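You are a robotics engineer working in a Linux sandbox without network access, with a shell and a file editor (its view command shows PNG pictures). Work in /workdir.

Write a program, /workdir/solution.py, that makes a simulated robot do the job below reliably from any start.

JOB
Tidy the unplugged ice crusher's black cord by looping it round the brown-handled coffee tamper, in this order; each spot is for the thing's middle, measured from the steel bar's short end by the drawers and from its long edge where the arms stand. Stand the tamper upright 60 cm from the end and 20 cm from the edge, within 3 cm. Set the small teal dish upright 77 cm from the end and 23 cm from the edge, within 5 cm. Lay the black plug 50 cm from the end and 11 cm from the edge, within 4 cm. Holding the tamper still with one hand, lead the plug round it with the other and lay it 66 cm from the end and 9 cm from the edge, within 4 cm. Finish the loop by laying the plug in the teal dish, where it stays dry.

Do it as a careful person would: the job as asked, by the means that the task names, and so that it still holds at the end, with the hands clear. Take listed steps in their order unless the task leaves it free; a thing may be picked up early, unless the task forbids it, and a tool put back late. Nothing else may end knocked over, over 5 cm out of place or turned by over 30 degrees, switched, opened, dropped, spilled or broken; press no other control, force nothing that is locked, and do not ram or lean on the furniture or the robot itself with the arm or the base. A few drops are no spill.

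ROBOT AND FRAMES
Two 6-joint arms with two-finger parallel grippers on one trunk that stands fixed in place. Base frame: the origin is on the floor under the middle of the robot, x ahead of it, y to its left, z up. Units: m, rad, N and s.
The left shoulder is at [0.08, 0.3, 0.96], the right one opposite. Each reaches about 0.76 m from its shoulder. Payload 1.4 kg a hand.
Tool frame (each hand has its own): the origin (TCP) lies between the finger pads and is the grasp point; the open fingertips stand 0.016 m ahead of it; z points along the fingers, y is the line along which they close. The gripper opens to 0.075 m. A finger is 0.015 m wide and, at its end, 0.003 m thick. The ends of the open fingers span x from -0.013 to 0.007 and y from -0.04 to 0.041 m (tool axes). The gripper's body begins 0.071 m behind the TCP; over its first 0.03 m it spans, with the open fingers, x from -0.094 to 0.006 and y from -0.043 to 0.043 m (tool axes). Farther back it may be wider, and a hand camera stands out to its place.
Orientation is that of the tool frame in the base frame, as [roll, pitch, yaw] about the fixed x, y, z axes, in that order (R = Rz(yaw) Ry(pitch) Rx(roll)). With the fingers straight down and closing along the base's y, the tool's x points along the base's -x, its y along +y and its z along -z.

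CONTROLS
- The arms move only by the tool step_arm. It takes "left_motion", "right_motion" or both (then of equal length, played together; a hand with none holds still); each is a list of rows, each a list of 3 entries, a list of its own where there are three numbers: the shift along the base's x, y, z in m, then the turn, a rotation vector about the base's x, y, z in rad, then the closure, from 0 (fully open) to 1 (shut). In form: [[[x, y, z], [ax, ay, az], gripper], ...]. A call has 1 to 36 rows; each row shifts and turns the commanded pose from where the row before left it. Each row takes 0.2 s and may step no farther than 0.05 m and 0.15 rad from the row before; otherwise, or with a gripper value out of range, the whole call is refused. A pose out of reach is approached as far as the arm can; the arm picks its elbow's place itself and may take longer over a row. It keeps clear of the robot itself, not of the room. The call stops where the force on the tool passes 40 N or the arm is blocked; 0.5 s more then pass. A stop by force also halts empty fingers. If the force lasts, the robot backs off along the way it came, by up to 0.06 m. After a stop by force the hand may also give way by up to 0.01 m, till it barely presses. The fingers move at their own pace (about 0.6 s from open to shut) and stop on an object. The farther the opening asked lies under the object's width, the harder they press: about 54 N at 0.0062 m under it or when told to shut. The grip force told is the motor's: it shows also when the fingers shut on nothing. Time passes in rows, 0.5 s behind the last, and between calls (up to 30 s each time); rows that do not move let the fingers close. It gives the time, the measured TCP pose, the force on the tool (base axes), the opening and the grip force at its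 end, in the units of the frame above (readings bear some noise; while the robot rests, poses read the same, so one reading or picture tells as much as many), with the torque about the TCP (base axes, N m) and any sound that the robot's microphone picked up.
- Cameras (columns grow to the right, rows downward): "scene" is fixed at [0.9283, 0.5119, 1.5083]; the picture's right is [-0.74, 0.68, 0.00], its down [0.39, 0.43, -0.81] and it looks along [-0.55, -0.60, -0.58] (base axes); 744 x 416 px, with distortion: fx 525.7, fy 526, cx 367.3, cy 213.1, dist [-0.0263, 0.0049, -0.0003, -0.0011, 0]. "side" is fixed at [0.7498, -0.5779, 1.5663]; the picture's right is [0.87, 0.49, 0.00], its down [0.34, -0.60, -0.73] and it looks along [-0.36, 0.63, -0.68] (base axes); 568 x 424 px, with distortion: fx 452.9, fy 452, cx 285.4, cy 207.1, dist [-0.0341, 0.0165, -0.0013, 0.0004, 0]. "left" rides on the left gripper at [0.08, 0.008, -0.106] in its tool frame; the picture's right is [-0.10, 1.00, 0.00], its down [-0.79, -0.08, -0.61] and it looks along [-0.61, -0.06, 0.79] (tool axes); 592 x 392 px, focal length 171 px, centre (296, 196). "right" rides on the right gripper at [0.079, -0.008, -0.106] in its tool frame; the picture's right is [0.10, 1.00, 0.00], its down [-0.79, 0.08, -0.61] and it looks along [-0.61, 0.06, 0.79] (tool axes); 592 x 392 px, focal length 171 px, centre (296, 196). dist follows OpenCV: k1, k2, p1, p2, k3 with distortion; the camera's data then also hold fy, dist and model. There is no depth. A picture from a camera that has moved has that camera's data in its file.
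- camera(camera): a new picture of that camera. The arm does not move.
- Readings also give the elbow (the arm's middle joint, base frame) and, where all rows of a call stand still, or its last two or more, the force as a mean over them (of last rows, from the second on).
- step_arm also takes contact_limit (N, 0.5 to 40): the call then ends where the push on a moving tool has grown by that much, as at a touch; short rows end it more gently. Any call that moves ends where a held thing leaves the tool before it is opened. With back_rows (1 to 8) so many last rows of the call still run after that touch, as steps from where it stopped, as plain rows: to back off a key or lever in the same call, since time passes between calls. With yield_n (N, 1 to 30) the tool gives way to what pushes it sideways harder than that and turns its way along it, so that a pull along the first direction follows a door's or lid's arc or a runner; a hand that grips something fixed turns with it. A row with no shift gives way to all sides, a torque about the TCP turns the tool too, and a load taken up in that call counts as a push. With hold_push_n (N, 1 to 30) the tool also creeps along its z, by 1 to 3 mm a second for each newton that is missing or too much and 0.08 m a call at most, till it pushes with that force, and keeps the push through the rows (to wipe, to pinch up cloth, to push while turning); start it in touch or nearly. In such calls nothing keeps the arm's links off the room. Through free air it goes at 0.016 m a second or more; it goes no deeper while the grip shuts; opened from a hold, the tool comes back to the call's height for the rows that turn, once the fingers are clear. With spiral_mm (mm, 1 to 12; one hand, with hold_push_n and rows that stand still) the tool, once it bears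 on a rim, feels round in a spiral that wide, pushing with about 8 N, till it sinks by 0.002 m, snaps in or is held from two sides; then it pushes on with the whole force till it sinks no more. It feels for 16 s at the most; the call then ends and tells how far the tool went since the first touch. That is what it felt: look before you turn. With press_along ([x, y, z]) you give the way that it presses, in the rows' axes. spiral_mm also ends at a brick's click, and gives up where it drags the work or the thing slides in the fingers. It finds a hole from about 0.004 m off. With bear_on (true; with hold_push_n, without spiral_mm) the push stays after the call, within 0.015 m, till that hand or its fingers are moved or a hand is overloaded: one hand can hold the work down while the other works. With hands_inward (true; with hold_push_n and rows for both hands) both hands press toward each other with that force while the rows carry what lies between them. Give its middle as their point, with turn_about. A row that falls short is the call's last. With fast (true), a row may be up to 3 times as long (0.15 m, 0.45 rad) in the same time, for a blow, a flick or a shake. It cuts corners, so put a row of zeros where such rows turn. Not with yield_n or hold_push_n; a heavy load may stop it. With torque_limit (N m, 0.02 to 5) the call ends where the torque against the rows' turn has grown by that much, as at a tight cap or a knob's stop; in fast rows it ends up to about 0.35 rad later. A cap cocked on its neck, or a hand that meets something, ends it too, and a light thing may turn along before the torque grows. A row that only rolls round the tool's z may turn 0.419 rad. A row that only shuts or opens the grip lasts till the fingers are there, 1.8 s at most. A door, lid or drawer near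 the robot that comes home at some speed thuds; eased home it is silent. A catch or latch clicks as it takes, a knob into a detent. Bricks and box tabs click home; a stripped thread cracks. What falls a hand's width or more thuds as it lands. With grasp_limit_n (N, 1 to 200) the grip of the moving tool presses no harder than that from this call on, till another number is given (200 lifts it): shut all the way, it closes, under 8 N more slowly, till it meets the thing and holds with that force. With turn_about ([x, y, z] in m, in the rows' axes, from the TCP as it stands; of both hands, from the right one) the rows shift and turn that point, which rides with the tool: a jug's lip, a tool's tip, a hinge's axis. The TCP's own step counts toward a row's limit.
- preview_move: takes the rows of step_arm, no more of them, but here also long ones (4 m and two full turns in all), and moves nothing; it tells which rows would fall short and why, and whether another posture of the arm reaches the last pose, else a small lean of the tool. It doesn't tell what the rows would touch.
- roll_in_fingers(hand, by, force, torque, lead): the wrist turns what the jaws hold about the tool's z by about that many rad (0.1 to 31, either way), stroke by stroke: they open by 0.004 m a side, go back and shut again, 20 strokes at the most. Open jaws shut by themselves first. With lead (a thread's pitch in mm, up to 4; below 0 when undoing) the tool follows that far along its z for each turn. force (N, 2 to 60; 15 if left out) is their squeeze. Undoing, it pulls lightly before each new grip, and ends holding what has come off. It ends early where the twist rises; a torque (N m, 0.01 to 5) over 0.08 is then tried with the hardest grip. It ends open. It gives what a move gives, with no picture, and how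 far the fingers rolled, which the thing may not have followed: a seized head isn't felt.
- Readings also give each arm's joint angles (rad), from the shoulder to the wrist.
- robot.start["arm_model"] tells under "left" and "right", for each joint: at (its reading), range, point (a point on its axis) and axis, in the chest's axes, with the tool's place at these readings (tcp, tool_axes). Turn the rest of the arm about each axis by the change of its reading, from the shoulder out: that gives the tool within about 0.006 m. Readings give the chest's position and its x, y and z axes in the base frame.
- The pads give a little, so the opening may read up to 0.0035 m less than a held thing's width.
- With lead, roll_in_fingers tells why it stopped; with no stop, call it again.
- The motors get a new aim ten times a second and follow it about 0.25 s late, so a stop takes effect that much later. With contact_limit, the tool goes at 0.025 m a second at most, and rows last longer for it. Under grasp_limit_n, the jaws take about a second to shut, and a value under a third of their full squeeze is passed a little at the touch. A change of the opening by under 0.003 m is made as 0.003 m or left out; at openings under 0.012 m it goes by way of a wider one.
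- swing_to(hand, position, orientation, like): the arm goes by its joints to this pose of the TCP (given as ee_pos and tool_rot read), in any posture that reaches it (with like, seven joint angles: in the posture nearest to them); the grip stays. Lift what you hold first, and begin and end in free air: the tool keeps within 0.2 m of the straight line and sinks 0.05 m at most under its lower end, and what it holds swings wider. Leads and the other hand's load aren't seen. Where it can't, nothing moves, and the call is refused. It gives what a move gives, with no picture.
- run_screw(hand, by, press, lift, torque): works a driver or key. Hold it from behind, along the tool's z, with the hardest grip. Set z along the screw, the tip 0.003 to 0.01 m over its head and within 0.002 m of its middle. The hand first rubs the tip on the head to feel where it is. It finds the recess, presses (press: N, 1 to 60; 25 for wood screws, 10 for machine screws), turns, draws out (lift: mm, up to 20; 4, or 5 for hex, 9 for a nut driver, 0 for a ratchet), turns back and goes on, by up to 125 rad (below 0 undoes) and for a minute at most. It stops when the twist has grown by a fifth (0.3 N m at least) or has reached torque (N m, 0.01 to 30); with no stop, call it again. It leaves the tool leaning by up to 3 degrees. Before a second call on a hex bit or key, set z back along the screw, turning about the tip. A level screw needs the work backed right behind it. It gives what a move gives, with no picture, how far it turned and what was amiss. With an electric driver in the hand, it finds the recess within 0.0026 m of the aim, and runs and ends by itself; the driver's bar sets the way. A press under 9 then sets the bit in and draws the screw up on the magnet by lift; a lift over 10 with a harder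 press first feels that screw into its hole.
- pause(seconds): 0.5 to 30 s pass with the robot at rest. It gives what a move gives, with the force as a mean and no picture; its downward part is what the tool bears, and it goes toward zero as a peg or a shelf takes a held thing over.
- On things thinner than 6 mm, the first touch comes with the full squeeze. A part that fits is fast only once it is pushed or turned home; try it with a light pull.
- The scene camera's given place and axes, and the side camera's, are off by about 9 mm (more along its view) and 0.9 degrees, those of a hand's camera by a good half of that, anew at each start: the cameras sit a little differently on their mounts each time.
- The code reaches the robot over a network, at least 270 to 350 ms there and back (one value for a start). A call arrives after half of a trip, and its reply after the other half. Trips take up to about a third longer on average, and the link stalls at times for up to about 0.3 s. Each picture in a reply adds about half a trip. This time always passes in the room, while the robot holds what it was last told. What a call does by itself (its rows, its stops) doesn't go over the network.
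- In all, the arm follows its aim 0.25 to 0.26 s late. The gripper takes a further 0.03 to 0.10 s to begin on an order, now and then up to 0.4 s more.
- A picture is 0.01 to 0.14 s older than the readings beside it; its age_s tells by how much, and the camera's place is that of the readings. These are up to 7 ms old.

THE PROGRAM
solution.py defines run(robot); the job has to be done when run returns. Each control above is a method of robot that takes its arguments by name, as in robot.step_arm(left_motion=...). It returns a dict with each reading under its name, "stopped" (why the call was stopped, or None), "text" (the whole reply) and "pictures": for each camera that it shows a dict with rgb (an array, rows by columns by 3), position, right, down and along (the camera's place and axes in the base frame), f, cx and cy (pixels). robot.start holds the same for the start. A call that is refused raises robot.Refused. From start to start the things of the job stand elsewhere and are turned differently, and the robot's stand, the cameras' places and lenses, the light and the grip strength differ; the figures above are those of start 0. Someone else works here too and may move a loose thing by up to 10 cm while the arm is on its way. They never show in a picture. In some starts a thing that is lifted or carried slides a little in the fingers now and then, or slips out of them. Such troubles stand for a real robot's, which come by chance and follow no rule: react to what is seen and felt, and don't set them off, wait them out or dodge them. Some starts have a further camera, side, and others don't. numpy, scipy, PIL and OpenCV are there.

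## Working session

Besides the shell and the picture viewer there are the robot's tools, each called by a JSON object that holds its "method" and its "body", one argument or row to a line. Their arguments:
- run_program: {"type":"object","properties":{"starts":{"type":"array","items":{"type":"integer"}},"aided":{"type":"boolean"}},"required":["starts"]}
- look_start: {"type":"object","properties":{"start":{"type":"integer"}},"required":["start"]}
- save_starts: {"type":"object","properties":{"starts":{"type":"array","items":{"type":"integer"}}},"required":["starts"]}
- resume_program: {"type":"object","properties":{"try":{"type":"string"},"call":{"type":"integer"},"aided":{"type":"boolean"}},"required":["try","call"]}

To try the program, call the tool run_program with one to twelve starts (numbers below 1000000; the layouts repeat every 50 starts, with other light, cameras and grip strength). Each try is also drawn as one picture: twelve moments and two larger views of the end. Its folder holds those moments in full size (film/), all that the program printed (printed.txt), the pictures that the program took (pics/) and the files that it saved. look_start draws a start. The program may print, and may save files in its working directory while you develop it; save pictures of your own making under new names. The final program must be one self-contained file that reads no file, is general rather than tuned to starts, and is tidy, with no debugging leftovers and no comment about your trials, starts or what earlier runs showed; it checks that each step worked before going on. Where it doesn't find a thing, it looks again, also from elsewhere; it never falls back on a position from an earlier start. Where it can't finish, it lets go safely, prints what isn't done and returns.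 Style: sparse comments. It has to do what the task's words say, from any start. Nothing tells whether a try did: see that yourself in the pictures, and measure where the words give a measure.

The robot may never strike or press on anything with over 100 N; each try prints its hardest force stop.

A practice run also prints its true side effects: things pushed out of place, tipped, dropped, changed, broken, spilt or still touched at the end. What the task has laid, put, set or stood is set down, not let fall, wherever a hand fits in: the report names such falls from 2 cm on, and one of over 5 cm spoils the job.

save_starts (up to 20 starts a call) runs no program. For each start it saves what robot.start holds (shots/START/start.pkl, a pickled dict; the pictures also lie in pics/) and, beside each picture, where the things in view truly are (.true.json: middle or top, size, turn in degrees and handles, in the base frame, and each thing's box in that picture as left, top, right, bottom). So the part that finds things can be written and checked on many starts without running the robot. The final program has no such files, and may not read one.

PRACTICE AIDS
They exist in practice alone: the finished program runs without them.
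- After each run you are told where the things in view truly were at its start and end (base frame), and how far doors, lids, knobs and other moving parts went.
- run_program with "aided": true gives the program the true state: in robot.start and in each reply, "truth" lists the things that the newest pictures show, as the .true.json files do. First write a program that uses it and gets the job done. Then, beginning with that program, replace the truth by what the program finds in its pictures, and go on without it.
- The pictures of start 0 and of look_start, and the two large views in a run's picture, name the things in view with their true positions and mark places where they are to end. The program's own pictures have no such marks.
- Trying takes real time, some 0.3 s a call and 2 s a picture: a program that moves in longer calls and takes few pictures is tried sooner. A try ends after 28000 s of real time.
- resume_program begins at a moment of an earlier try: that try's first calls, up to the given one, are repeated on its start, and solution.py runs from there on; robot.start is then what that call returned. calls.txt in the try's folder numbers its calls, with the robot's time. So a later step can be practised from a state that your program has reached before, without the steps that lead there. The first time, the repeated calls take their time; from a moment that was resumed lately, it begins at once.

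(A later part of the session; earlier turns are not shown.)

```bash
cd /workdir; cat src/c_arm.py src/d_plan.py
```

```text
# ---------------------------------------------------------------- arms

FINGER_BALLS = np.array([(-0.003, 0.002, 0.008, 0.008), (-0.008, 0.005, -0.012, 0.013),
                         (-0.014, 0.011, -0.038, 0.02), (-0.012, 0.016, -0.06, 0.02),
                         (-0.045, 0.01, -0.058, 0.02), (-0.075, 0.01, -0.066, 0.017)])
HAND_BALLS = np.array([(x, y, -0.088, 0.027) for x in (-0.018, -0.07) for y in (-0.025, 0.025)]
                      + [(-0.044, 0, -0.125, 0.036), (-0.044, 0, -0.166, 0.045), (0.015, 0, -0.12, 0.013),
                         (0.045, 0, -0.12, 0.013), (0.086, -0.01, -0.114, 0.02), (0.086, 0.01, -0.114, 0.02)])
TIPS = 4


class Arm:
    """Kinematics in true poses; `skew` and `shift` tell how these differ from the readings."""

    def __init__(self, side, model, chest):
        used = [i for i, axis in enumerate(model["axis"]) if any(axis)]
        self.side = side
        self.at, self.limits = np.array(model["at"])[used], np.array(model["range"])[used]
        self.points, self.axes = np.array(model["point"])[used] + chest, unit(np.array(model["axis"])[used])
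        self.tcp = np.array(model["tcp"]) + chest
        self.tool = Rotation.from_matrix(np.transpose(model["tool_axes"])).as_matrix()
        at, axes = self.points, self.axes
        wrist = at[5] + axes[5] * ((at[4] - at[5]) @ axes[5])
        self.base, self.wrist = at[0], (wrist - self.tcp) @ self.tool
        self.links = np.linalg.norm([at[2] - at[1], at[3] - at[2], wrist - at[3]], axis=1)
        self.signs = np.sign([axes[0, 2], -1, -1, -1, axes[4] @ np.cross(self.tool[:, 2], axes[1]),
                              axes[5] @ self.tool[:, 2]])
        self.zero = self._chain(self.tcp, self.tool)[0]
        self.skew, self.shift = np.eye(3), np.zeros(3)
        self.closure = 0.0
        self.read = None
        self.width = OPEN

    def _chain(self, p, R):
        wrist, along = p + R @ self.wrist, R[..., 2]
        out = unit((wrist - self.base) * [1, 1, 0])
        across = np.cross(UP, out)
        sideways = (along * across).sum(-1)
        down = unit(along - sideways[..., None] * across)
        knuckle = wrist - self.links[2] * down
        shoulder = np.r_[self.base[:2], self.points[1, 2]] + apart(self.points[1], self.base) * out
        run, rise = ((knuckle - shoulder) * out).sum(-1), (knuckle - shoulder)[..., 2]
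        span, (a, b) = np.hypot(run, rise), self.links[:2]
        upper = np.arctan2(rise, run) + np.arccos(np.clip((a * a + span ** 2 - b * b) / (2 * a * span), -1, 1))
        bend = -np.arccos(np.clip((span ** 2 - a * a - b * b) / (2 * a * b), -1, 1))
        back = np.cross(across, down)
        angles = np.stack([np.arctan2(out[..., 1], out[..., 0]), upper, bend,
                           np.arctan2(down[..., 2], (down * out).sum(-1)) - upper - bend,
                           np.arcsin(np.clip(sideways, -1, 1)),
                           np.arctan2(-(R[..., 1] * back).sum(-1), (R[..., 0] * back).sum(-1))], -1)
        elbow = shoulder + a * (np.cos(upper)[..., None] * out + np.sin(upper)[..., None] * UP)
        return angles, a + b - span, elbow, knuckle, wrist - 0.065 * back

    def to_true(self, p, R):
        return p + R @ self.shift, R @ self.skew

    def to_read(self, p, R):
        R = R @ self.skew.T
        return p - R @ self.shift, R

    @property
    def pose(self):
        return self.to_true(*self.read)

    def joints(self, p, R):
        """Joint angles, and the room left to the limits of reach in metres (negative: out of reach)."""
        angles, slack = self._chain(*self.to_read(p, R))[:2]
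        middle = self.limits.mean(1)
        q = middle + wrap(self.at + self.signs * (angles - self.zero) - middle)
        room = np.minimum(q - self.limits[:, 0], self.limits[:, 1] - q).min(-1)
        return q, np.minimum(slack - 0.005, 0.1 * (room - 0.04))

    def pose_at(self, q):
        p, R = self.tcp, self.tool
        for i in reversed(range(6)):
            step = turn(np.multiply.outer(q[..., i] - self.at[i], self.axes[i]))
            p, R = self.points[i] + apply(step, p - self.points[i]), step @ R
        return self.to_true(p, R)

    def balls(self, p, R, width):
        """Balls that cover hand and forearm, the fingertips first."""
        fingers = np.repeat(FINGER_BALLS + [0, width / 2, 0, 0], 2, 0)
        fingers[::2, 1] *= -1
        hand = np.vstack([fingers, HAND_BALLS])
        elbow, knuckle, motor = self._chain(*self.to_read(p, R))[2:]
        limb = np.stack([motor] + [knuckle + t * (elbow - knuckle) for t in np.linspace(0, 1, 5)], -2)
        centres = np.concatenate([p[..., None, :] + np.einsum("...ij,nj->...ni", R, hand[:, :3]), limb], -2)
        return centres, np.r_[hand[:, 3], 0.045, np.full(5, 0.05)]

    def bearing(self, p):
        return np.arctan2(p[1] - self.base[1], p[0] - self.base[0])

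    def outward(self, reach, azimuth, z, tilt):
        azimuth = np.radians(azimuth)
        return np.r_[self.base[:2], z] + reach * heading(azimuth), pointing(azimuth, np.radians(tilt))


# ---------------------------------------------------------------- planning

@dataclass
class Grasps:
    """Candidate tool poses at a thing."""
    p: np.ndarray
    R: np.ndarray
    cost: np.ndarray
    opening: float

    def __getitem__(self, index):
        return Grasps(self.p[index], self.R[index], self.cost[index], self.opening)


def aimed(closing, most_askew, tilts):
    """Tool axes that close about along a line, with how far each is askew of it."""
    azimuth, tilt = np.radians(grid(np.arange(-180, 180, 6), tilts)).T
    along = pointing(azimuth, tilt)[..., 2][(tilt > 0) | (azimuth == 0)]
    askew = np.abs(np.arcsin(np.clip(along @ closing, -1, 1)))
    along, askew = along[askew < most_askew], askew[askew < most_askew]
    y = unit(closing - along * (along @ closing)[:, None])
    R = np.stack([np.cross(y, along), y, along], -1)
    return np.concatenate([R, R * [-1, -1, 1]]), np.tile(askew, 2)


def tamper_grasps(tamper, height=0.068, rolls=(0,)):
    azimuth, tilt, roll = np.radians(grid(np.arange(-110, 111, 4), np.arange(14, 80, 4), rolls)).T
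    R = pointing(azimuth, tilt) @ yawed(roll)
    return Grasps(np.tile(tamper.at + height * UP, (len(R), 1)), R, (tilt - 0.8) ** 2 + 3 * roll ** 2, OPEN)


def dish_grasps(dish):
    found = []
    for out in heading(np.radians(np.arange(0, 360, 10))):
        down = unit(-0.017 * out - 0.037 * UP)
        R, askew = aimed(unit(0.037 * out - 0.017 * UP), 0.35, np.arange(15, 66, 3))
        lean = np.arccos(np.clip(R[..., 2] @ down, -1, 1))
        p = np.tile(dish.at + 0.0435 * out + 0.037 * UP + 0.006 * down, (len(R), 1))
        found.append([a[lean < 0.75] for a in (p, R, 12 * askew ** 2 + 2 * lean ** 2)])
    return Grasps(*map(np.concatenate, zip(*found)), 0.04)


def plug_grasps(plug):
    found = []
    for axis, penalty in ((0, 0.0), (2, 0.6), (1, 2.5)):
        closing = plug.axes[:, axis]
        if abs(closing[2]) < 0.6:
            R, askew = aimed(closing, 0.6, np.arange(0, 60, 4))
            p = plug.middle - 0.002 * R[..., 2]
            dip = 0.016 * -R[:, 2, 2] + 0.04 * np.abs(R[:, 2, 1]) + 0.01 * np.abs(R[:, 2, 0])
            p[:, 2] = np.maximum(p[:, 2], TOP + 0.004 + dip)
            found.append((p, R, penalty + 5 * askew ** 2 + 0.5 * (1 + R[:, 2, 2]) + 60 * (p[:, 2] - plug.middle[2])))
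    return Grasps(*map(np.concatenate, zip(*found)), OPEN)


def backed_off(p, R, distance=0.065):
    return p + distance * unit(0.5 * UP - R[..., 2]), R


def line(start, end, count):
    t = np.linspace(0, 1, count)[:, None]
    swing = Rotation.from_matrix(end[1] @ start[1].T).as_rotvec()
    return start[0] + t * (end[0] - start[0]), turn(t * swing) @ start[1]


def swings(R):
    return Rotation.from_matrix(R[1:] @ R[:-1].transpose(0, 2, 1)).as_rotvec()


class Planner:
    def __init__(self, world, arms):
        self.world, self.arms = world, arms

    def gaps(self, arm, p, R, width, touching=(), other=None):
        """Room between the arm and the bar's top, and between the arm and all else."""
        centres, radii = arm.balls(p, R, width)
        world = self.world
        off_edge = np.maximum(world.lip - 0.02 - centres[..., 0], 0)
        floor = np.hypot(off_edge, np.maximum(centres[..., 2] - TOP, 0)) - radii
        floor[..., TIPS:] -= 0.005
        rest = world.room(centres, radii, touching, 3 * TIPS)
        mate = self.arms[SIDES[arm.side == "left"]]
        near, size = mate.balls(*(other or mate.pose), mate.width)
        flat = centres.reshape(-1, 3)
        close = np.linalg.norm(flat - near.mean(0), axis=1) < 0.4
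        between = np.full(len(flat), 0.1)
        if close.any():
            between[close] = (np.linalg.norm(flat[close, None] - near, axis=-1) - size).min(1)
        between = between.reshape(centres.shape[:-1]) - radii
        return floor.min(-1), np.minimum(rest, between).min(-1)

    def strain(self, arm, p, R, width, touching=(), other=None):
        """A cost for standing at these poses; infinite where the arm can't."""
        reach = arm.joints(p, R)[1]
        cost = np.full(reach.shape, np.inf)
        ok = reach > 0
        if ok.any():
            floor, rest = self.gaps(arm, p[ok], R[ok], width, touching, other)
            tight = 3 * np.maximum(1 - rest / 0.03, 0) ** 2 + np.maximum(1 - reach[ok] / 0.015, 0) ** 2
            cost[ok] = np.where((floor > -0.001) & (rest > -0.003), tight, np.inf)
        return cost

    def feasible(self, arm, thing, grasps, keep=250):
        grasps = grasps[arm.joints(grasps.p, grasps.R)[1] > 0]
        grasps.cost = (grasps.cost + self.strain(arm, grasps.p, grasps.R, grasps.opening, (thing.name,))
                       + 0.3 * self.strain(arm, *backed_off(grasps.p, grasps.R), grasps.opening, (thing.name,))
                       + self.world.on_cord(thing, *arm.balls(grasps.p, grasps.R, grasps.opening)))
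        order = np.argsort(grasps.cost)
        order = order[np.isfinite(grasps.cost[order])]
        return grasps[order[::max(1, len(order) // (4 * keep))][:4 * keep]]

    def carry(self, arm, thing, grasp, goal, spin, lift, bow):
        """Tool poses from the grasp to the goal: up, across on a bow, down."""
        t = np.linspace(0, 1, 17)
        travel = goal - thing.at
        track = thing.at + np.outer(t, travel) + np.outer(bow * 4 * t * (1 - t), np.cross(UP, unit(travel * [1, 1, 0])))
        track[:, 2] = np.interp(t, [0, 0.3, 0.6, 1], TOP + np.array(lift)[[0, 0, 1, 1]])
        track = np.vstack([thing.at, track, goal])
        spun = yawed(spin * np.r_[0, t, 1])
        return track + apply(spun, grasp[0] - thing.at), spun @ grasp[1], track

    def transfer(self, arm, thing, grasps, goal, spin_cost, lift, bows=(0, 0.04, -0.04, 0.09, -0.09), into=()):
        """The cheapest grasp and carry that bring the thing to the goal, as (cost, path, spin), or None."""
        grasps = self.feasible(arm, thing, grasps)
        touching = (thing.name, *into)
        index, spin = grid(np.arange(len(grasps.p)), np.radians(np.arange(-200, 201, 8))).T
        index = index.astype(int)
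        p, R = goal + apply(yawed(spin), grasps.p[index] - thing.at), yawed(spin) @ grasps.R[index]
        cost = grasps.cost[index] + spin_cost(spin)
        cost[arm.joints(p, R)[1] <= 0] = np.inf
        for t in (0.25, 0.5, 0.75):
            part = yawed(t * spin)
            midway = thing.at + t * (goal - thing.at) + apply(part, grasps.p[index] - thing.at) + max(lift) * UP
            cost[arm.joints(midway, part @ grasps.R[index])[1] <= 0] = np.inf
        order = np.argsort(cost)[:min(np.isfinite(cost).sum(), 4000)]
        cost = (cost[order] + self.strain(arm, p[order], R[order], thing.release, touching)
                + 0.3 * self.strain(arm, *backed_off(p[order], R[order]), thing.release, touching))
        best = None
        for k in np.argsort(cost)[:60]:
            if not np.isfinite(cost[k]) or best and cost[k] > best[0]:
                break
            i, angle = index[order[k]], spin[order[k]]
            for rank, bow in enumerate(bows):
                *path, track = self.carry(arm, thing, (grasps.p[i], grasps.R[i]), goal, angle, lift, bow)
                total = (cost[k] + 0.1 * rank + self.strain(arm, *path, thing.held, touching).mean()
                         + self.world.sweep(thing, track, into))
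                smooth = np.abs(np.diff(arm.joints(*path)[0], axis=0)).max() < 0.6
                if smooth and np.isfinite(total) and (best is None or total < best[0]):
                    best = total, path, angle
        return best

    def lead(self, arm, thing, grasps, track, wishes, weights, mates=None, keep=80):
        """The cheapest grasp and turns that take the thing along a track, as (cost, path, spins), or None."""
        grasps = grasps[np.unique(np.linspace(0, len(grasps.p) - 1, keep).astype(int))] if len(grasps.p) else grasps
        spins = np.radians(np.arange(-300, 181, 10))
        spun = yawed(spins)
        offsets, R = apply(spun, (grasps.p - thing.at)[:, None]), spun @ grasps.R[:, None]
        total = np.where(spins == 0, grasps.cost[:, None], np.inf)
        moves, trace = np.arange(-3, 4), []
        for k, at in enumerate(track[1:], 1):
            options = np.stack([ndimage.shift(np.minimum(total, 1e6), (0, m), order=0, cval=1e6) + 0.01 * m * m
                                for m in moves])
            trace.append(moves[options.argmin(0)])
            total = options.min(0) + weights[k] * (spins - wishes[k]) ** 2
            live = total < min(1e5, total.min() + 25)
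            total[~live] = np.inf
            total[live] += 0.3 * self.strain(arm, at + offsets[live], R[live], thing.held, (thing.name,),
                                             mates and (mates[0][k], mates[1][k]))
        if not np.isfinite(total).any():
            return None
        i, j = np.unravel_index(total.argmin(), total.shape)
        index = [j]
        for moved in reversed(trace):
            index.insert(0, index[0] - moved[i, index[0]])
        return total.min(), (track + offsets[i, index], R[i, index]), spins[index]

    def route(self, arm, p, R):
        """A free path by the joints to this pose, by way of up to two other postures."""
        start, end = arm.joints(*arm.pose)[0], arm.joints(p, R)[0]
        ends = arm.pose_at(np.array([start, end]))
        floor, rest = (gap.min() for gap in self.gaps(arm, *ends, arm.width))
        rng = np.random.default_rng(0)
        t = np.linspace(0, 1, 10)[:-1, None, None]
        best = (np.inf, None)
        for spread, count in ((0, 1), (0.2, 120), (0.45, 200)):
            raised = np.array([0, -0.6, 0, 0, 0, 0]) * spread
            noise = spread * (rng.normal(size=(count, 6)) + 0.5 * rng.normal(size=(2, count, 6))) + raised
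            share = rng.uniform(0, 0.35, (count, 1))
            knots = [start, start + share * (end - start) + noise[0], end - share * (end - start) + noise[1], end]
            knots = [np.broadcast_to(np.clip(k, *arm.limits.T), (count, 6)) for k in knots]
            q = np.concatenate([a + t * (b - a) for a, b in zip(knots, knots[1:])] + [knots[-1][None]])
            path = arm.pose_at(q)
            below, around = self.gaps(arm, *path, arm.width)
            back, reach = arm.joints(*path)
            steps = np.linalg.norm(np.diff(path[0], axis=0), axis=-1)
            squeeze = np.maximum(1 - np.minimum(below, around) / 0.035, 0) ** 2
            cost = (steps * (1 + 12 * squeeze[1:])).sum(0) + 0.04 * np.linalg.norm(np.diff(q, axis=0), axis=-1).sum(0)
            ok = ((below.min(0) > min(floor - 0.002, 0.008)) & (around.min(0) > min(rest - 0.002, 0.012))
                  & (reach.min(0) > min(reach[0, 0], reach[-1, 0], 0) - 0.001) & (np.abs(back - q).max((0, 2)) < 0.05))
            cost[~ok] = np.inf
            k = cost.argmin()
            if cost[k] < best[0]:
                best = cost[k], (path[0][:, k], path[1][:, k])
            if best[1] is not None and (spread > 0 or squeeze.max() < 0.05):
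                return best[1]
        raise Trouble(f"the {arm.side} arm has no free way")


# ---------------------------------------------------------------- moving

class Blocked(Trouble):
    pass


class Rig:
    def __init__(self, robot):
        self.robot = robot
        chest = np.array(robot.start["chest position"])
        self.arms = {side: Arm(side, robot.start["arm_model"][side], chest) for side in SIDES}
        self.note(robot.start)

    def note(self, reply):
        for side, arm in self.arms.items():
            arm.read = (np.array(reply[f"{side}_ee_pos"]),
                        Rotation.from_euler("xyz", reply[f"{side}_tool_rot"]).as_matrix())
            arm.width = reply[f"{side}_gripper_width"]
        return reply

    def send(self, rows, **options):
        reply = self.note(self.robot.step_arm(**{f"{arm.side}_motion": rows[arm] for arm in rows}, **options))
        for arm in rows: LOG("step", arm.side, len(rows[arm]), reply)  #DEV
        return reply["stopped"]

    def together(self, paths, speed, **options):
        """Runs arms along true poses in step, at so many metres a row; tells why it stopped early, if it did."""
        knots, effort = {}, 1e-6
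        for arm, path in paths.items():
            p, R = arm.to_read(*path)
            p, R = np.vstack([arm.read[0], p]), np.concatenate([arm.read[1][None], R])
            knots[arm] = p, R, swings(R)
            effort = np.maximum(effort, np.maximum(np.linalg.norm(np.diff(p, axis=0), axis=1) / speed,
                                                   np.linalg.norm(swings(R), axis=1) / min(0.13, 6 * speed)))
        clock = np.r_[0, np.cumsum(effort)]
        at = np.interp(np.linspace(0, clock[-1], int(np.ceil(clock[-1])) + 1), clock, np.arange(len(clock)))
        k = np.minimum(at.astype(int), len(effort) - 1)
        t = (at - k)[:, None]
        rows, aims = {}, {}
        for arm, (p, R, swing) in knots.items():
            aims[arm] = p[k] + t * (p[k + 1] - p[k])
            rows[arm] = [[shift.tolist(), swung.tolist(), arm.closure]
                         for shift, swung in zip(np.diff(aims[arm], axis=0), swings(turn(t * swing[k]) @ R[k]))]
        for first in range(0, len(at) - 1, 36):
            stopped = self.send({arm: rows[arm][first:first + 36] for arm in rows}, **options)
            if stopped:
                return stopped
            if first + 37 < len(at) and any(np.linalg.norm(arm.read[0] - aims[arm][first + 36]) > 0.03 for arm in rows):
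                return "fell short"
        return None

    def follow(self, arm, path, speed, **options):
        return self.together({arm: path}, speed, **options)

    def straight(self, arm, p, R, speed=0.012, within=0.003, tries=3):
        for _ in range(tries):
            stopped = self.follow(arm, line(arm.pose, (p, R), 2), speed)
            if stopped or np.linalg.norm(arm.pose[0] - p) < within:
                return stopped
        return None

    def fingers(self, arm, opening, force=200):
        arm.closure = float(np.clip(1 - opening / OPEN, 0, 1))
        self.send({arm: [[[0, 0, 0], [0, 0, 0], arm.closure]] * 3}, grasp_limit_n=force)

    def picture(self, camera):
        reply = self.robot.camera(camera=camera)
        LOG("pic", camera, 0, reply)  #DEV
        return reply["pictures"][camera]
```

```bash
cd /workdir; cat dev/aided2.py dev/exp5.py dev/devlog.py dev/mock.py
```

```text
NAMES={'tamper':'coffee tamper','dish':'olive dish','plug':'ice crusher plug','jigger':'copper jigger'}
class Job:
    def __init__(s,robot):
        LOG('start',None,0,robot.start)
        s.rig=Rig(robot); s.arms=s.rig.arms; s.left,s.right=s.arms['left'],s.arms['right']
        s.world=World(); s.plan=Planner(s.world,s.arms); s.theta=None; s.held={}
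        s.update()
    def update(s):
        c=_TRUTH['steel bar top']['top'];w=s.world
        w.lip,w.end=c[0]-.36,c[1]-1.143; w.crusher=np.array([c[0]-.055,c[1]-.55,TOP])
        for n,t in NAMES.items():
            if n in s.held: continue
            t=_TRUTH[t];th=Thing(n,np.r_[t['centre'][:2],TOP]);w.things[n]=th
            if n=='plug':
                y=np.radians(t['yaw']);th.axes=yawed(y);th.middle=np.array(t['centre'])+[0,0,.010 if t['tilt']<30 else 0]
                phi=y-np.pi/2
                s.theta=(np.radians(-30)+(phi+np.radians(30))%(2*np.pi)) if s.theta is None else s.theta+wrap(phi-s.theta)
    def look(s,*cams):
        for c in cams: s.rig.picture(c)
        s.update()
    def tell(s):
        o=s.world.spot((0,0));f=lambda n:((np.array(_TRUTH[NAMES[n]]['centre'])-o)*1000).round().astype(int)
        t=_TRUTH['ice crusher plug'];print(_TAG[0],'plug',f('plug'),'th',round(np.degrees(s.theta)),'tilt',t['tilt'],'tamper',f('tamper')[:2],'dish',f('dish')[:2])
    def go(s,arm,p,R):
        s.rig.follow(arm,s.plan.route(arm,p,R),.035)
    def home(s,arm):
        s.go(arm,*arm.outward(.27,10 if arm is s.left else -10,1.1,28))
    def take(s,arm,name,planner,force=200):
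        for _ in range(4):
            th=s.world.things[name];t=time.time()
            plan,opening=planner(th)
            if plan is None: raise Trouble('no plan '+name)
            cost,(P,R),spin=plan
            NOTE('plan',name,arm.side,cost,'spin',np.degrees(spin),'tilt',np.degrees(np.arccos(-R[0,2,2])),'y',R[0,:,1],time.time()-t)
            s.go(arm,*backed_off(P[0],R[0])); s.look(arm.side)
            if apart(s.world.things[name].at,th.at)>.006: NOTE('MOVED far');print('moved far',name);continue
            s.rig.fingers(arm,opening)
            s.rig.straight(arm,*backed_off(P[0],R[0],.03),tries=1); s.look(arm.side)
            if apart(s.world.things[name].at,th.at)>.006: NOTE('MOVED mid');print('moved mid',name);s.back(arm);continue
            s.rig.straight(arm,P[0],R[0]); s.look(arm.side)
            if apart(s.world.things[name].at,th.at)>.012: NOTE('MOVED near');print('moved near',name);s.back(arm);continue
            s.rig.fingers(arm,0,force); s.rig.picture(arm.side)
            if arm.width<.0005 and name!='dish': print('missed',name);s.release(arm,OPEN);s.look(arm.side);continue
            off=arm.pose[0]-P[0]
            return (P+off,R),spin
        raise Trouble('no grasp')
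    def back(s,arm): s.rig.straight(arm,*backed_off(*arm.pose),tries=1)
    def release(s,arm,opening):
        s.rig.fingers(arm,opening); s.rig.picture(arm.side); s.back(arm); s.rig.fingers(arm,OPEN)
    def carry(s,arm,P,R):
        s.rig.straight(arm,P[1],R[1]);s.rig.follow(arm,(P[2:-1],R[2:-1]),.015);s.rig.straight(arm,P[-2],R[-1])
        s.rig.picture('scene');s.rig.picture(arm.side)
    def down(s,arm,P,R):
        s.rig.straight(arm,P[-1]-.002*UP,R[-1],speed=.008,tries=2)
    def planner(s,arm,gr,goal,sc,lift,**kw):
        return lambda th:(s.plan.transfer(arm,th,gr(th),goal,sc,lift,**kw),gr(th).opening)
    def move(s,arm,name,gr,goal,sc,lift,**kw):
        (P,R),spin=s.take(arm,name,s.planner(arm,gr,goal,sc,lift,**kw))
        s.carry(arm,P,R);s.down(arm,P,R)
        s.release(arm,s.world.things[name].release)
        if name=='plug': s.theta+=spin
        s.look(arm.side,'scene');s.tell()
    def run(s):
        w=s.world;L,Rr=s.left,s.right
        for a in(L,Rr):
            s.rig.straight(a,a.pose[0]*[1,1,0]+[0,0,max(.97,a.pose[0][2])],a.pose[1],.03,tries=1); s.go(a,*a.outward(.3,-10 if a is L else 0,1.11,30))
        TAG('survey');s.look('left','right');s.tell()
        def face(t,k=1.): return lambda sp:k*(s.theta+sp-np.radians(t))**2
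        TAG('aside');goal=w.spot((.05,.39))
        (P,R),spin=s.take(Rr,'plug',s.planner(Rr,plug_grasps,goal,face(-50,.5),(.012,.012)))
        s.carry(Rr,P,R);s.down(Rr,P,R);s.theta+=spin
        s.held['plug']=1;pl=w.things['plug'];pl.middle=pl.middle+goal-pl.at;pl.at=goal;s.tell()
        TAG('tamper');s.move(L,'tamper',tamper_grasps,w.spot(TAMPER_SPOT),lambda sp:.1*sp**2,(.015,.015))
        TAG('dish');s.move(L,'dish',dish_grasps,w.spot(DISH_SPOT),lambda sp:.1*sp**2,(.015,.015))
        s.home(L)
        TAG('first');g=Grasps(P[-1:],R[-1:],np.zeros(1),.036)
        plan=s.plan.transfer(Rr,pl,g,w.spot(FIRST_SPOT),face(-20,.3),(.012,.012))
        if plan is None: raise Trouble('no first')
        _,(P,R),spin=plan;s.carry(Rr,P,R);s.down(Rr,P,R);s.release(Rr,.06);s.theta+=spin;s.held={}
        s.look('right','scene');s.tell();s.home(Rr);s.look('right','left')
        TAG('hold');goal=w.spot(SECOND_SPOT)+[-.013,-.01,0]
        def hold(th):
            g=tamper_grasps(th,.073,(-20,-10,0,10));g.p=g.p-.004*g.R[...,2];g.cost*=.1
            mate=(goal+.03*UP,pointing(np.radians(15),np.radians(42)))
            g=g[np.isfinite(s.plan.strain(L,g.p,g.R,OPEN,('tamper',)))]
            rw=Rr.width;Rr.width=.06
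            gap=s.plan.gaps(L,g.p,g.R,.036,('tamper',),mate)[1];Rr.width=rw
            k=np.argmax(gap-.01*g.cost);NOTE('hold gap',gap[k],g.R[k,:,2])
            return (0,(g.p[k:k+1],g.R[k:k+1]),0),OPEN
        s.take(L,'tamper',hold,20)
        TAG('second');s.move(Rr,'plug',plug_grasps,goal,face(-40,.3),(.012,.012),bows=(-.025,-.01,-.04,0,.02))
        s.home(Rr);s.release(L,OPEN);s.home(L);s.look('left','right')
        TAG('last');s.move(L,'plug',plug_grasps,w.things['dish'].at+DISH_FLOOR*UP,face(-80,.5),(.05,.05),into=('dish',))
        s.home(L);s.look('scene','left');s.tell()
def run(robot):
    try: Job(robot).run()
    except Trouble as e: print('TROUBLE',e)
    finally: DUMP()
SLACK=.012;CORD=.415;ANCHOR=np.array([.325,.523]);RELIEF=.031
def dense(rows,step=.025):
    rows=np.array(rows,float);out=[rows[0]];marks=[0]
    for a,b in zip(rows,rows[1:]):
        n=int(np.ceil(max(np.linalg.norm(b[:3]-a[:3])/step,abs(b[3]-a[3])/20,1)))
        out+=[a+(b-a)*t for t in np.linspace(0,1,n+1)[1:]];marks.append(len(out)-1)
    return np.array(out),marks
def ell(plug,th,az,L):
    e=np.array(plug)+RELIEF*heading(th)[:2]-ANCHOR;u=heading(az)[:2]
    return ANCHOR+u*((L*L-e@e)/(2*(L-u@e)))
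class Exp(Job):
    def tell(s):
        if _TAG[0] not in('park','dish'): Job.tell(s)
    def rec(s,tag,tell=True):
        TAG(tag);s.look('scene')
        if tell and tag[0]!='t' and tag!='end': s.tell()
    def plug_plan(s,arm,way,mates=None):
        def f(th):
            o=s.world.spot((0,0));st=(*(th.at-o)[:2],0,np.degrees(s.theta),0)
            D,marks=dense([st,(*st[:2],way[0][2],st[3],0)]+way);s.marks=marks[1:];s.D=D
            g=s.plan.feasible(arm,th,plug_grasps(th));r=s.plan.lead(arm,th,g,o+D[:,:3],np.radians(D[:,3])-s.theta,D[:,4]) if len(g.p) else None
            if r: s.ths=s.theta+r[2];NOTE('thetas',np.degrees(s.ths[s.marks]).round())
            return r and (r[0],r[1],r[2][-1]),OPEN
        return f
    def lay(s,arm,way,tag):
        TAG(tag);(P,R),spin=s.take(arm,'plug',s.plug_plan(arm,way+[(*way[-1][:2],0,*way[-1][3:])]))
        s.rig.follow(arm,(P[1:-1],R[1:-1]),.012);s.rig.straight(arm,P[-2],R[-2]);s.down(arm,P,R);s.theta=s.ths[-1]
        s.rec(tag+' down',False);s.release(arm,.06);s.rig.picture(arm.side);s.rec(tag)
    def run(s):
        w=s.world;L,A=s.left,s.right;s.side='side' in s.rig.robot.start['pictures']
        for a in(L,A):
            s.rig.straight(a,a.pose[0]*[1,1,0]+[0,0,max(.97,a.pose[0][2])],a.pose[1],.03,tries=1); s.go(a,*a.outward(.3,-10 if a is L else 0,1.11,30))
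        s.look('left','right');o=w.spot((0,0));pl=w.things['plug']
        t=min(THTAB.values(),key=lambda v:apart(v[:2],pl.at[:2]))
        if apart(t[:2],pl.at[:2])<.004: s.theta=np.radians(t[2])+wrap(s.theta-np.radians(t[2]))
        s.rec('start')
        tam,dish=w.things['tamper'],w.things['dish']
        C=o+grid(np.arange(.08,.3,.03),np.arange(.8,1.1,.03),[0])
        cost=apart(C,tam.at)+5*np.maximum(.13-apart(C,dish.at),0)+3*np.maximum(.27-apart(C,o+[0.03,.62,0]),0)+3*np.maximum(apart(C,L.base)-.6,0)+apart(C,w.spot(TAMPER_SPOT))*.5
        TAG('park');s.move(L,'tamper',tamper_grasps,C[cost.argmin()],lambda sp:.1*sp**2,(.015,.015));s.home(L)
        for n in range(5):
            pl=w.things['plug']
            if s.theta<np.radians(20) and apart(pl.at,L.base)<.63: break
            if s.theta>np.radians(130): way=[(.06,.45,.02,0,.3)]
            else: way=[(.02,.53,.015,-15,.2),(.03,.66,.015,-40,.5)]
            s.lay(A,way,f'hand{n}')
        s.home(A)
        TAG('stretch');e0=ANCHOR+(CORD-.012)*heading(np.radians(165))[:2];p0=e0-RELIEF*heading(np.radians(-45))[:2]
        way=[(*p0,.02,-45,1),(.07,.6,.02,-65,1),(.07,.585,.015,-65,1),(.07,.585,0,-65,1)]
        (P,R),_=s.take(L,'plug',s.plug_plan(L,way));m=s.marks;ths=s.ths;D=s.D;w.things.pop('plug');s.held['plug']=1
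        s.rig.follow(L,(P[1:m[1]+1],R[1:m[1]+1]),.012);s.rig.straight(L,P[m[1]],R[m[1]],tries=1);s.theta=ths[m[1]];s.rec('taut')
        k=np.arange(m[1],m[2]+1);rho=np.full(len(k),.185);Le=CORD-np.linspace(.006,SLACK,len(k))
        E=D[k,:2]+RELIEF*heading(ths[k])[:,:2]-ANCHOR;d=np.linalg.norm(E,axis=1)
        az=np.arctan2(E[:,1],E[:,0])+np.arccos(np.clip((rho**2+d**2-(Le-rho)**2)/(2*rho*d),-1,1))
        Q=o+np.c_[np.vstack([[.155,.635],ANCHOR+rho[:,None]*heading(az)[:,:2]]),np.full(len(k)+1,.0165)];k=np.r_[k[0],k];best=(np.inf,)
        for off,tilt in np.radians(grid(np.arange(-30,31,10),np.arange(24,52,3))):
            RQ=pointing(np.array([A.bearing(q) for q in Q])+off,np.full(len(Q),tilt));reach=A.joints(Q,RQ)[1].min()
            if reach<.005: continue
            g=min(s.plan.gaps(A,Q[i],RQ[i],0,other=(P[k[i]],R[k[i]]))[1] for i in range(len(Q)))
            c=tilt+.5*abs(off+.15)+40*max(.035-g,0)+30*max(.025-reach,0)
            if c<best[0]: best=(c,RQ,np.degrees([off,tilt]),g,reach)
        RQ=best[1];NOTE('post',*[np.round(b,3) for b in best[2:]])
        s.rig.fingers(A,0,10);s.go(A,Q[0]+.07*UP,RQ[0]);s.rig.straight(A,Q[0]+.025*UP,RQ[0],tries=1)
        aim=Q[0]-.012*UP;s.rig.follow(A,(aim[None],RQ[:1]),.006);over=A.pose[0][2]-aim[2];zc=A.pose[0][2];NOTE('over',over)
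        s.rig.follow(A,((A.pose[0]+max(over-.002,0)*UP)[None],RQ[:1]),.006);Q[:,2]=A.pose[0][2];s.rec('touch',False)
        st=s.rig.together({A:(Q[1:],RQ[1:]),L:(P[k[1:]],R[k[1:]])},.008);s.theta=ths[k[-1]]
        NOTE('lagA',A.pose[0]-Q[-1],'lagL',L.pose[0]-P[k[-1]],st);s.rec('iron',False);s.rig.picture('right')
        if st: print(st)
        q=Q[-1]+.03*unit((o+[.2,.6,0]-Q[-1])*[1,1,0])+.005*UP;s.rig.straight(A,q,RQ[-1],tries=1);s.back(A);s.rig.fingers(A,OPEN);s.home(A)
        s.rig.follow(L,(P[m[2]+1:-1],R[m[2]+1:-1]),.012);s.down(L,P,R);s.theta=ths[-1];s.held={};s.rec('e down',False);s.release(L,.06);s.rig.picture('left');s.rec('e')
        s.home(L);s.look('left')
        TAG('tamper');s.move(L,'tamper',tamper_grasps,w.spot(TAMPER_SPOT),lambda sp:.1*sp**2,(.015,.015));s.home(L);s.look('left')
        TAG('dish');s.move(L,'dish',dish_grasps,w.spot((.22,.78)),lambda sp:.1*sp**2,(.015,.015));s.home(L);s.look('left','right')
        s.lay(A,[(.12,.48,.012,-60,.3)],'S3')
        s.lay(A,[(.08,.58,.012,-60,.1),(.09,.67,.012,-80,.1)],'S4');s.home(A);s.look('right','left')
        s.lay(L,[(.09,.68,.045,-80,.1),(.15,.75,.045,-70,.2),(.22,.78,.045,-50,.3),(.22,.78,.01,-50,.3)],'S5') if 0 else None
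        TAG('last');s.move(L,'plug',plug_grasps,w.things['dish'].at+DISH_FLOOR*UP,lambda sp:.5*(s.theta+sp+1.1)**2,(.05,.05),into=('dish',))
        s.home(L);s.rec('end')
def run(robot):
    try: Exp(robot).run()
    except Trouble as e: print('TROUBLE',e)
    finally: DUMP()

import pickle, time
_LOG=[]; _TRUTH={}; _OUT=open('notes.txt','w'); _LAST=[None]
def LOG(kind,who,n,reply):
    for t in reply.get('truth') or []: _TRUTH[t['name']]=t
    if kind=='pic': _LOG.append((_TAG[0],reply,_LAST[0]))
    else:
        _LAST[0]={k:v for k,v in reply.items() if k not in('pictures','arm_model')}
        if kind=='start': _LOG.append(('start',reply,_LAST[0]))
        extra=[l for l in reply['text'].split('\n') if not l.startswith(('left_','right_','clock','chest','left joints','right joints','pictures'))]
        if who: NOTE(' ',kind,who,n,'t',reply['clock'],reply[who+'_ee_pos'],'F',reply[who+'_force'],'w',reply[who+'_gripper_width'],reply[who+'_grip_force'],reply['stopped'] or '',*extra)
_TAG=['']
def NOTE(*a):
    print(*[np.round(x,3) if isinstance(x,(np.ndarray,float)) else x for x in a],file=_OUT,flush=True)
def TAG(t): _TAG[0]=t; NOTE('==',t)
def DUMP(): pickle.dump(_LOG,open('log.pkl','wb'))
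import sys,os,copy,time,io,contextlib,traceback; sys.path.insert(0,'/workdir/dev')
from common import *
from scipy.spatial.transform import Rotation as Rot
class Robot:
    class Refused(Exception): pass
    def __init__(s,i):
        st,s.T=load(i)
        if 'ice crusher plug' not in s.T:
            c=s.T['steel bar top']['top'];s.T['ice crusher plug']=dict(name='ice crusher plug',centre=[c[0]-.375+.29,c[1]-1.143+.42,.921],yaw=200,tilt=5)
        s.start=dict(st);s.start['truth']=copy.deepcopy(list(s.T.values()));s.clock=0;s.calls=0
        s.p={a:np.array(st[a+'_ee_pos']) for a in('left','right')};s.R={a:Rot.from_euler('xyz',st[a+'_tool_rot']) for a in s.p};s.w={a:.075 for a in s.p};s.held={}
    def reply(s,**k):
        r=dict(clock=round(s.clock,1),stopped=None,text='',pictures={},truth=copy.deepcopy(list(s.T.values())));s.calls+=1
        for a in s.p: r.update({a+'_ee_pos':s.p[a].round(4).tolist(),a+'_tool_rot':s.R[a].as_euler('xyz').tolist(),a+'_force':[0,0,0],a+'_gripper_width':s.w[a],a+'_grip_force':0})
        r.update(k);return r
    def camera(s,camera): s.clock+=.5;return s.reply(pictures={camera:{}})
    def pause(s,seconds): s.clock+=seconds;return s.reply()
    def step_arm(s,left_motion=None,right_motion=None,contact_limit=None,**k):
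        stopped=None;s.clock+=.9+.2*len(left_motion or right_motion)
        for a,rows in(('left',left_motion),('right',right_motion)):
            if rows is None: continue
            assert 1<=len(rows)<=36
            for d,t,g in rows:
                assert np.linalg.norm(d)<=.05 and np.linalg.norm(t)<=.15 and 0<=g<=1,(d,t,g)
                d=np.array(d);T=Rot.from_rotvec(t)
                if contact_limit and s.p[a][2]+d[2]<.917: d[2]=.917-s.p[a][2];stopped='touch'
                if a in s.held:
                    o=s.T[s.held[a][0]];o['centre']=(s.p[a]+d+T.apply(o['centre']-s.p[a])).tolist();o['yaw']+=np.degrees(t[2])
                s.p[a]=s.p[a]+d;s.R[a]=T*s.R[a];w=.075*(1-g)
                if a in s.held and w>s.held[a][1]: s.held.pop(a)
                if a not in s.held and w<.002 and s.w[a]>.02:
                    for n,r,wd in(('ice crusher plug',.03,.036),('coffee tamper',.04,.036),('olive dish',.06,.003)):
                        if np.linalg.norm(s.T[n]['centre']-s.p[a])<r: s.held[a]=(n,wd);break
                s.w[a]=s.held[a][1] if a in s.held else w
                if stopped: break
        return s.reply(stopped=stopped)
def one(i):
    os.makedirs(f'/tmp/mock/{i}',exist_ok=True);os.chdir(f'/tmp/mock/{i}');out=io.StringIO();t=time.process_time();r=Robot(i)
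    with contextlib.redirect_stdout(out):
        try:
            g={'__name__':'sol'};import types;m=types.ModuleType('sol');sys.modules['sol']=m;exec(compile(open('/workdir/solution.py').read(),'solution.py','exec'),m.__dict__);m.run(r)
        except Exception: print(traceback.format_exc()[-700:])
    return i,out.getvalue(),r.clock,r.calls,time.process_time()-t
if __name__=='__main__':
    from multiprocessing import Pool
    n=int(sys.argv[1]);I=[int(a) for a in sys.argv[2:]] or range(50)
    with Pool(2) as p:
        for i,o,c,k,t in p.imap(one,I):
            L=o.strip().split('\n');print(i,f'{c:.0f}s {k} calls cpu {t:.0f}:',(' | ' if n<4 else '\n').join(L[-n:]),flush=True)
```

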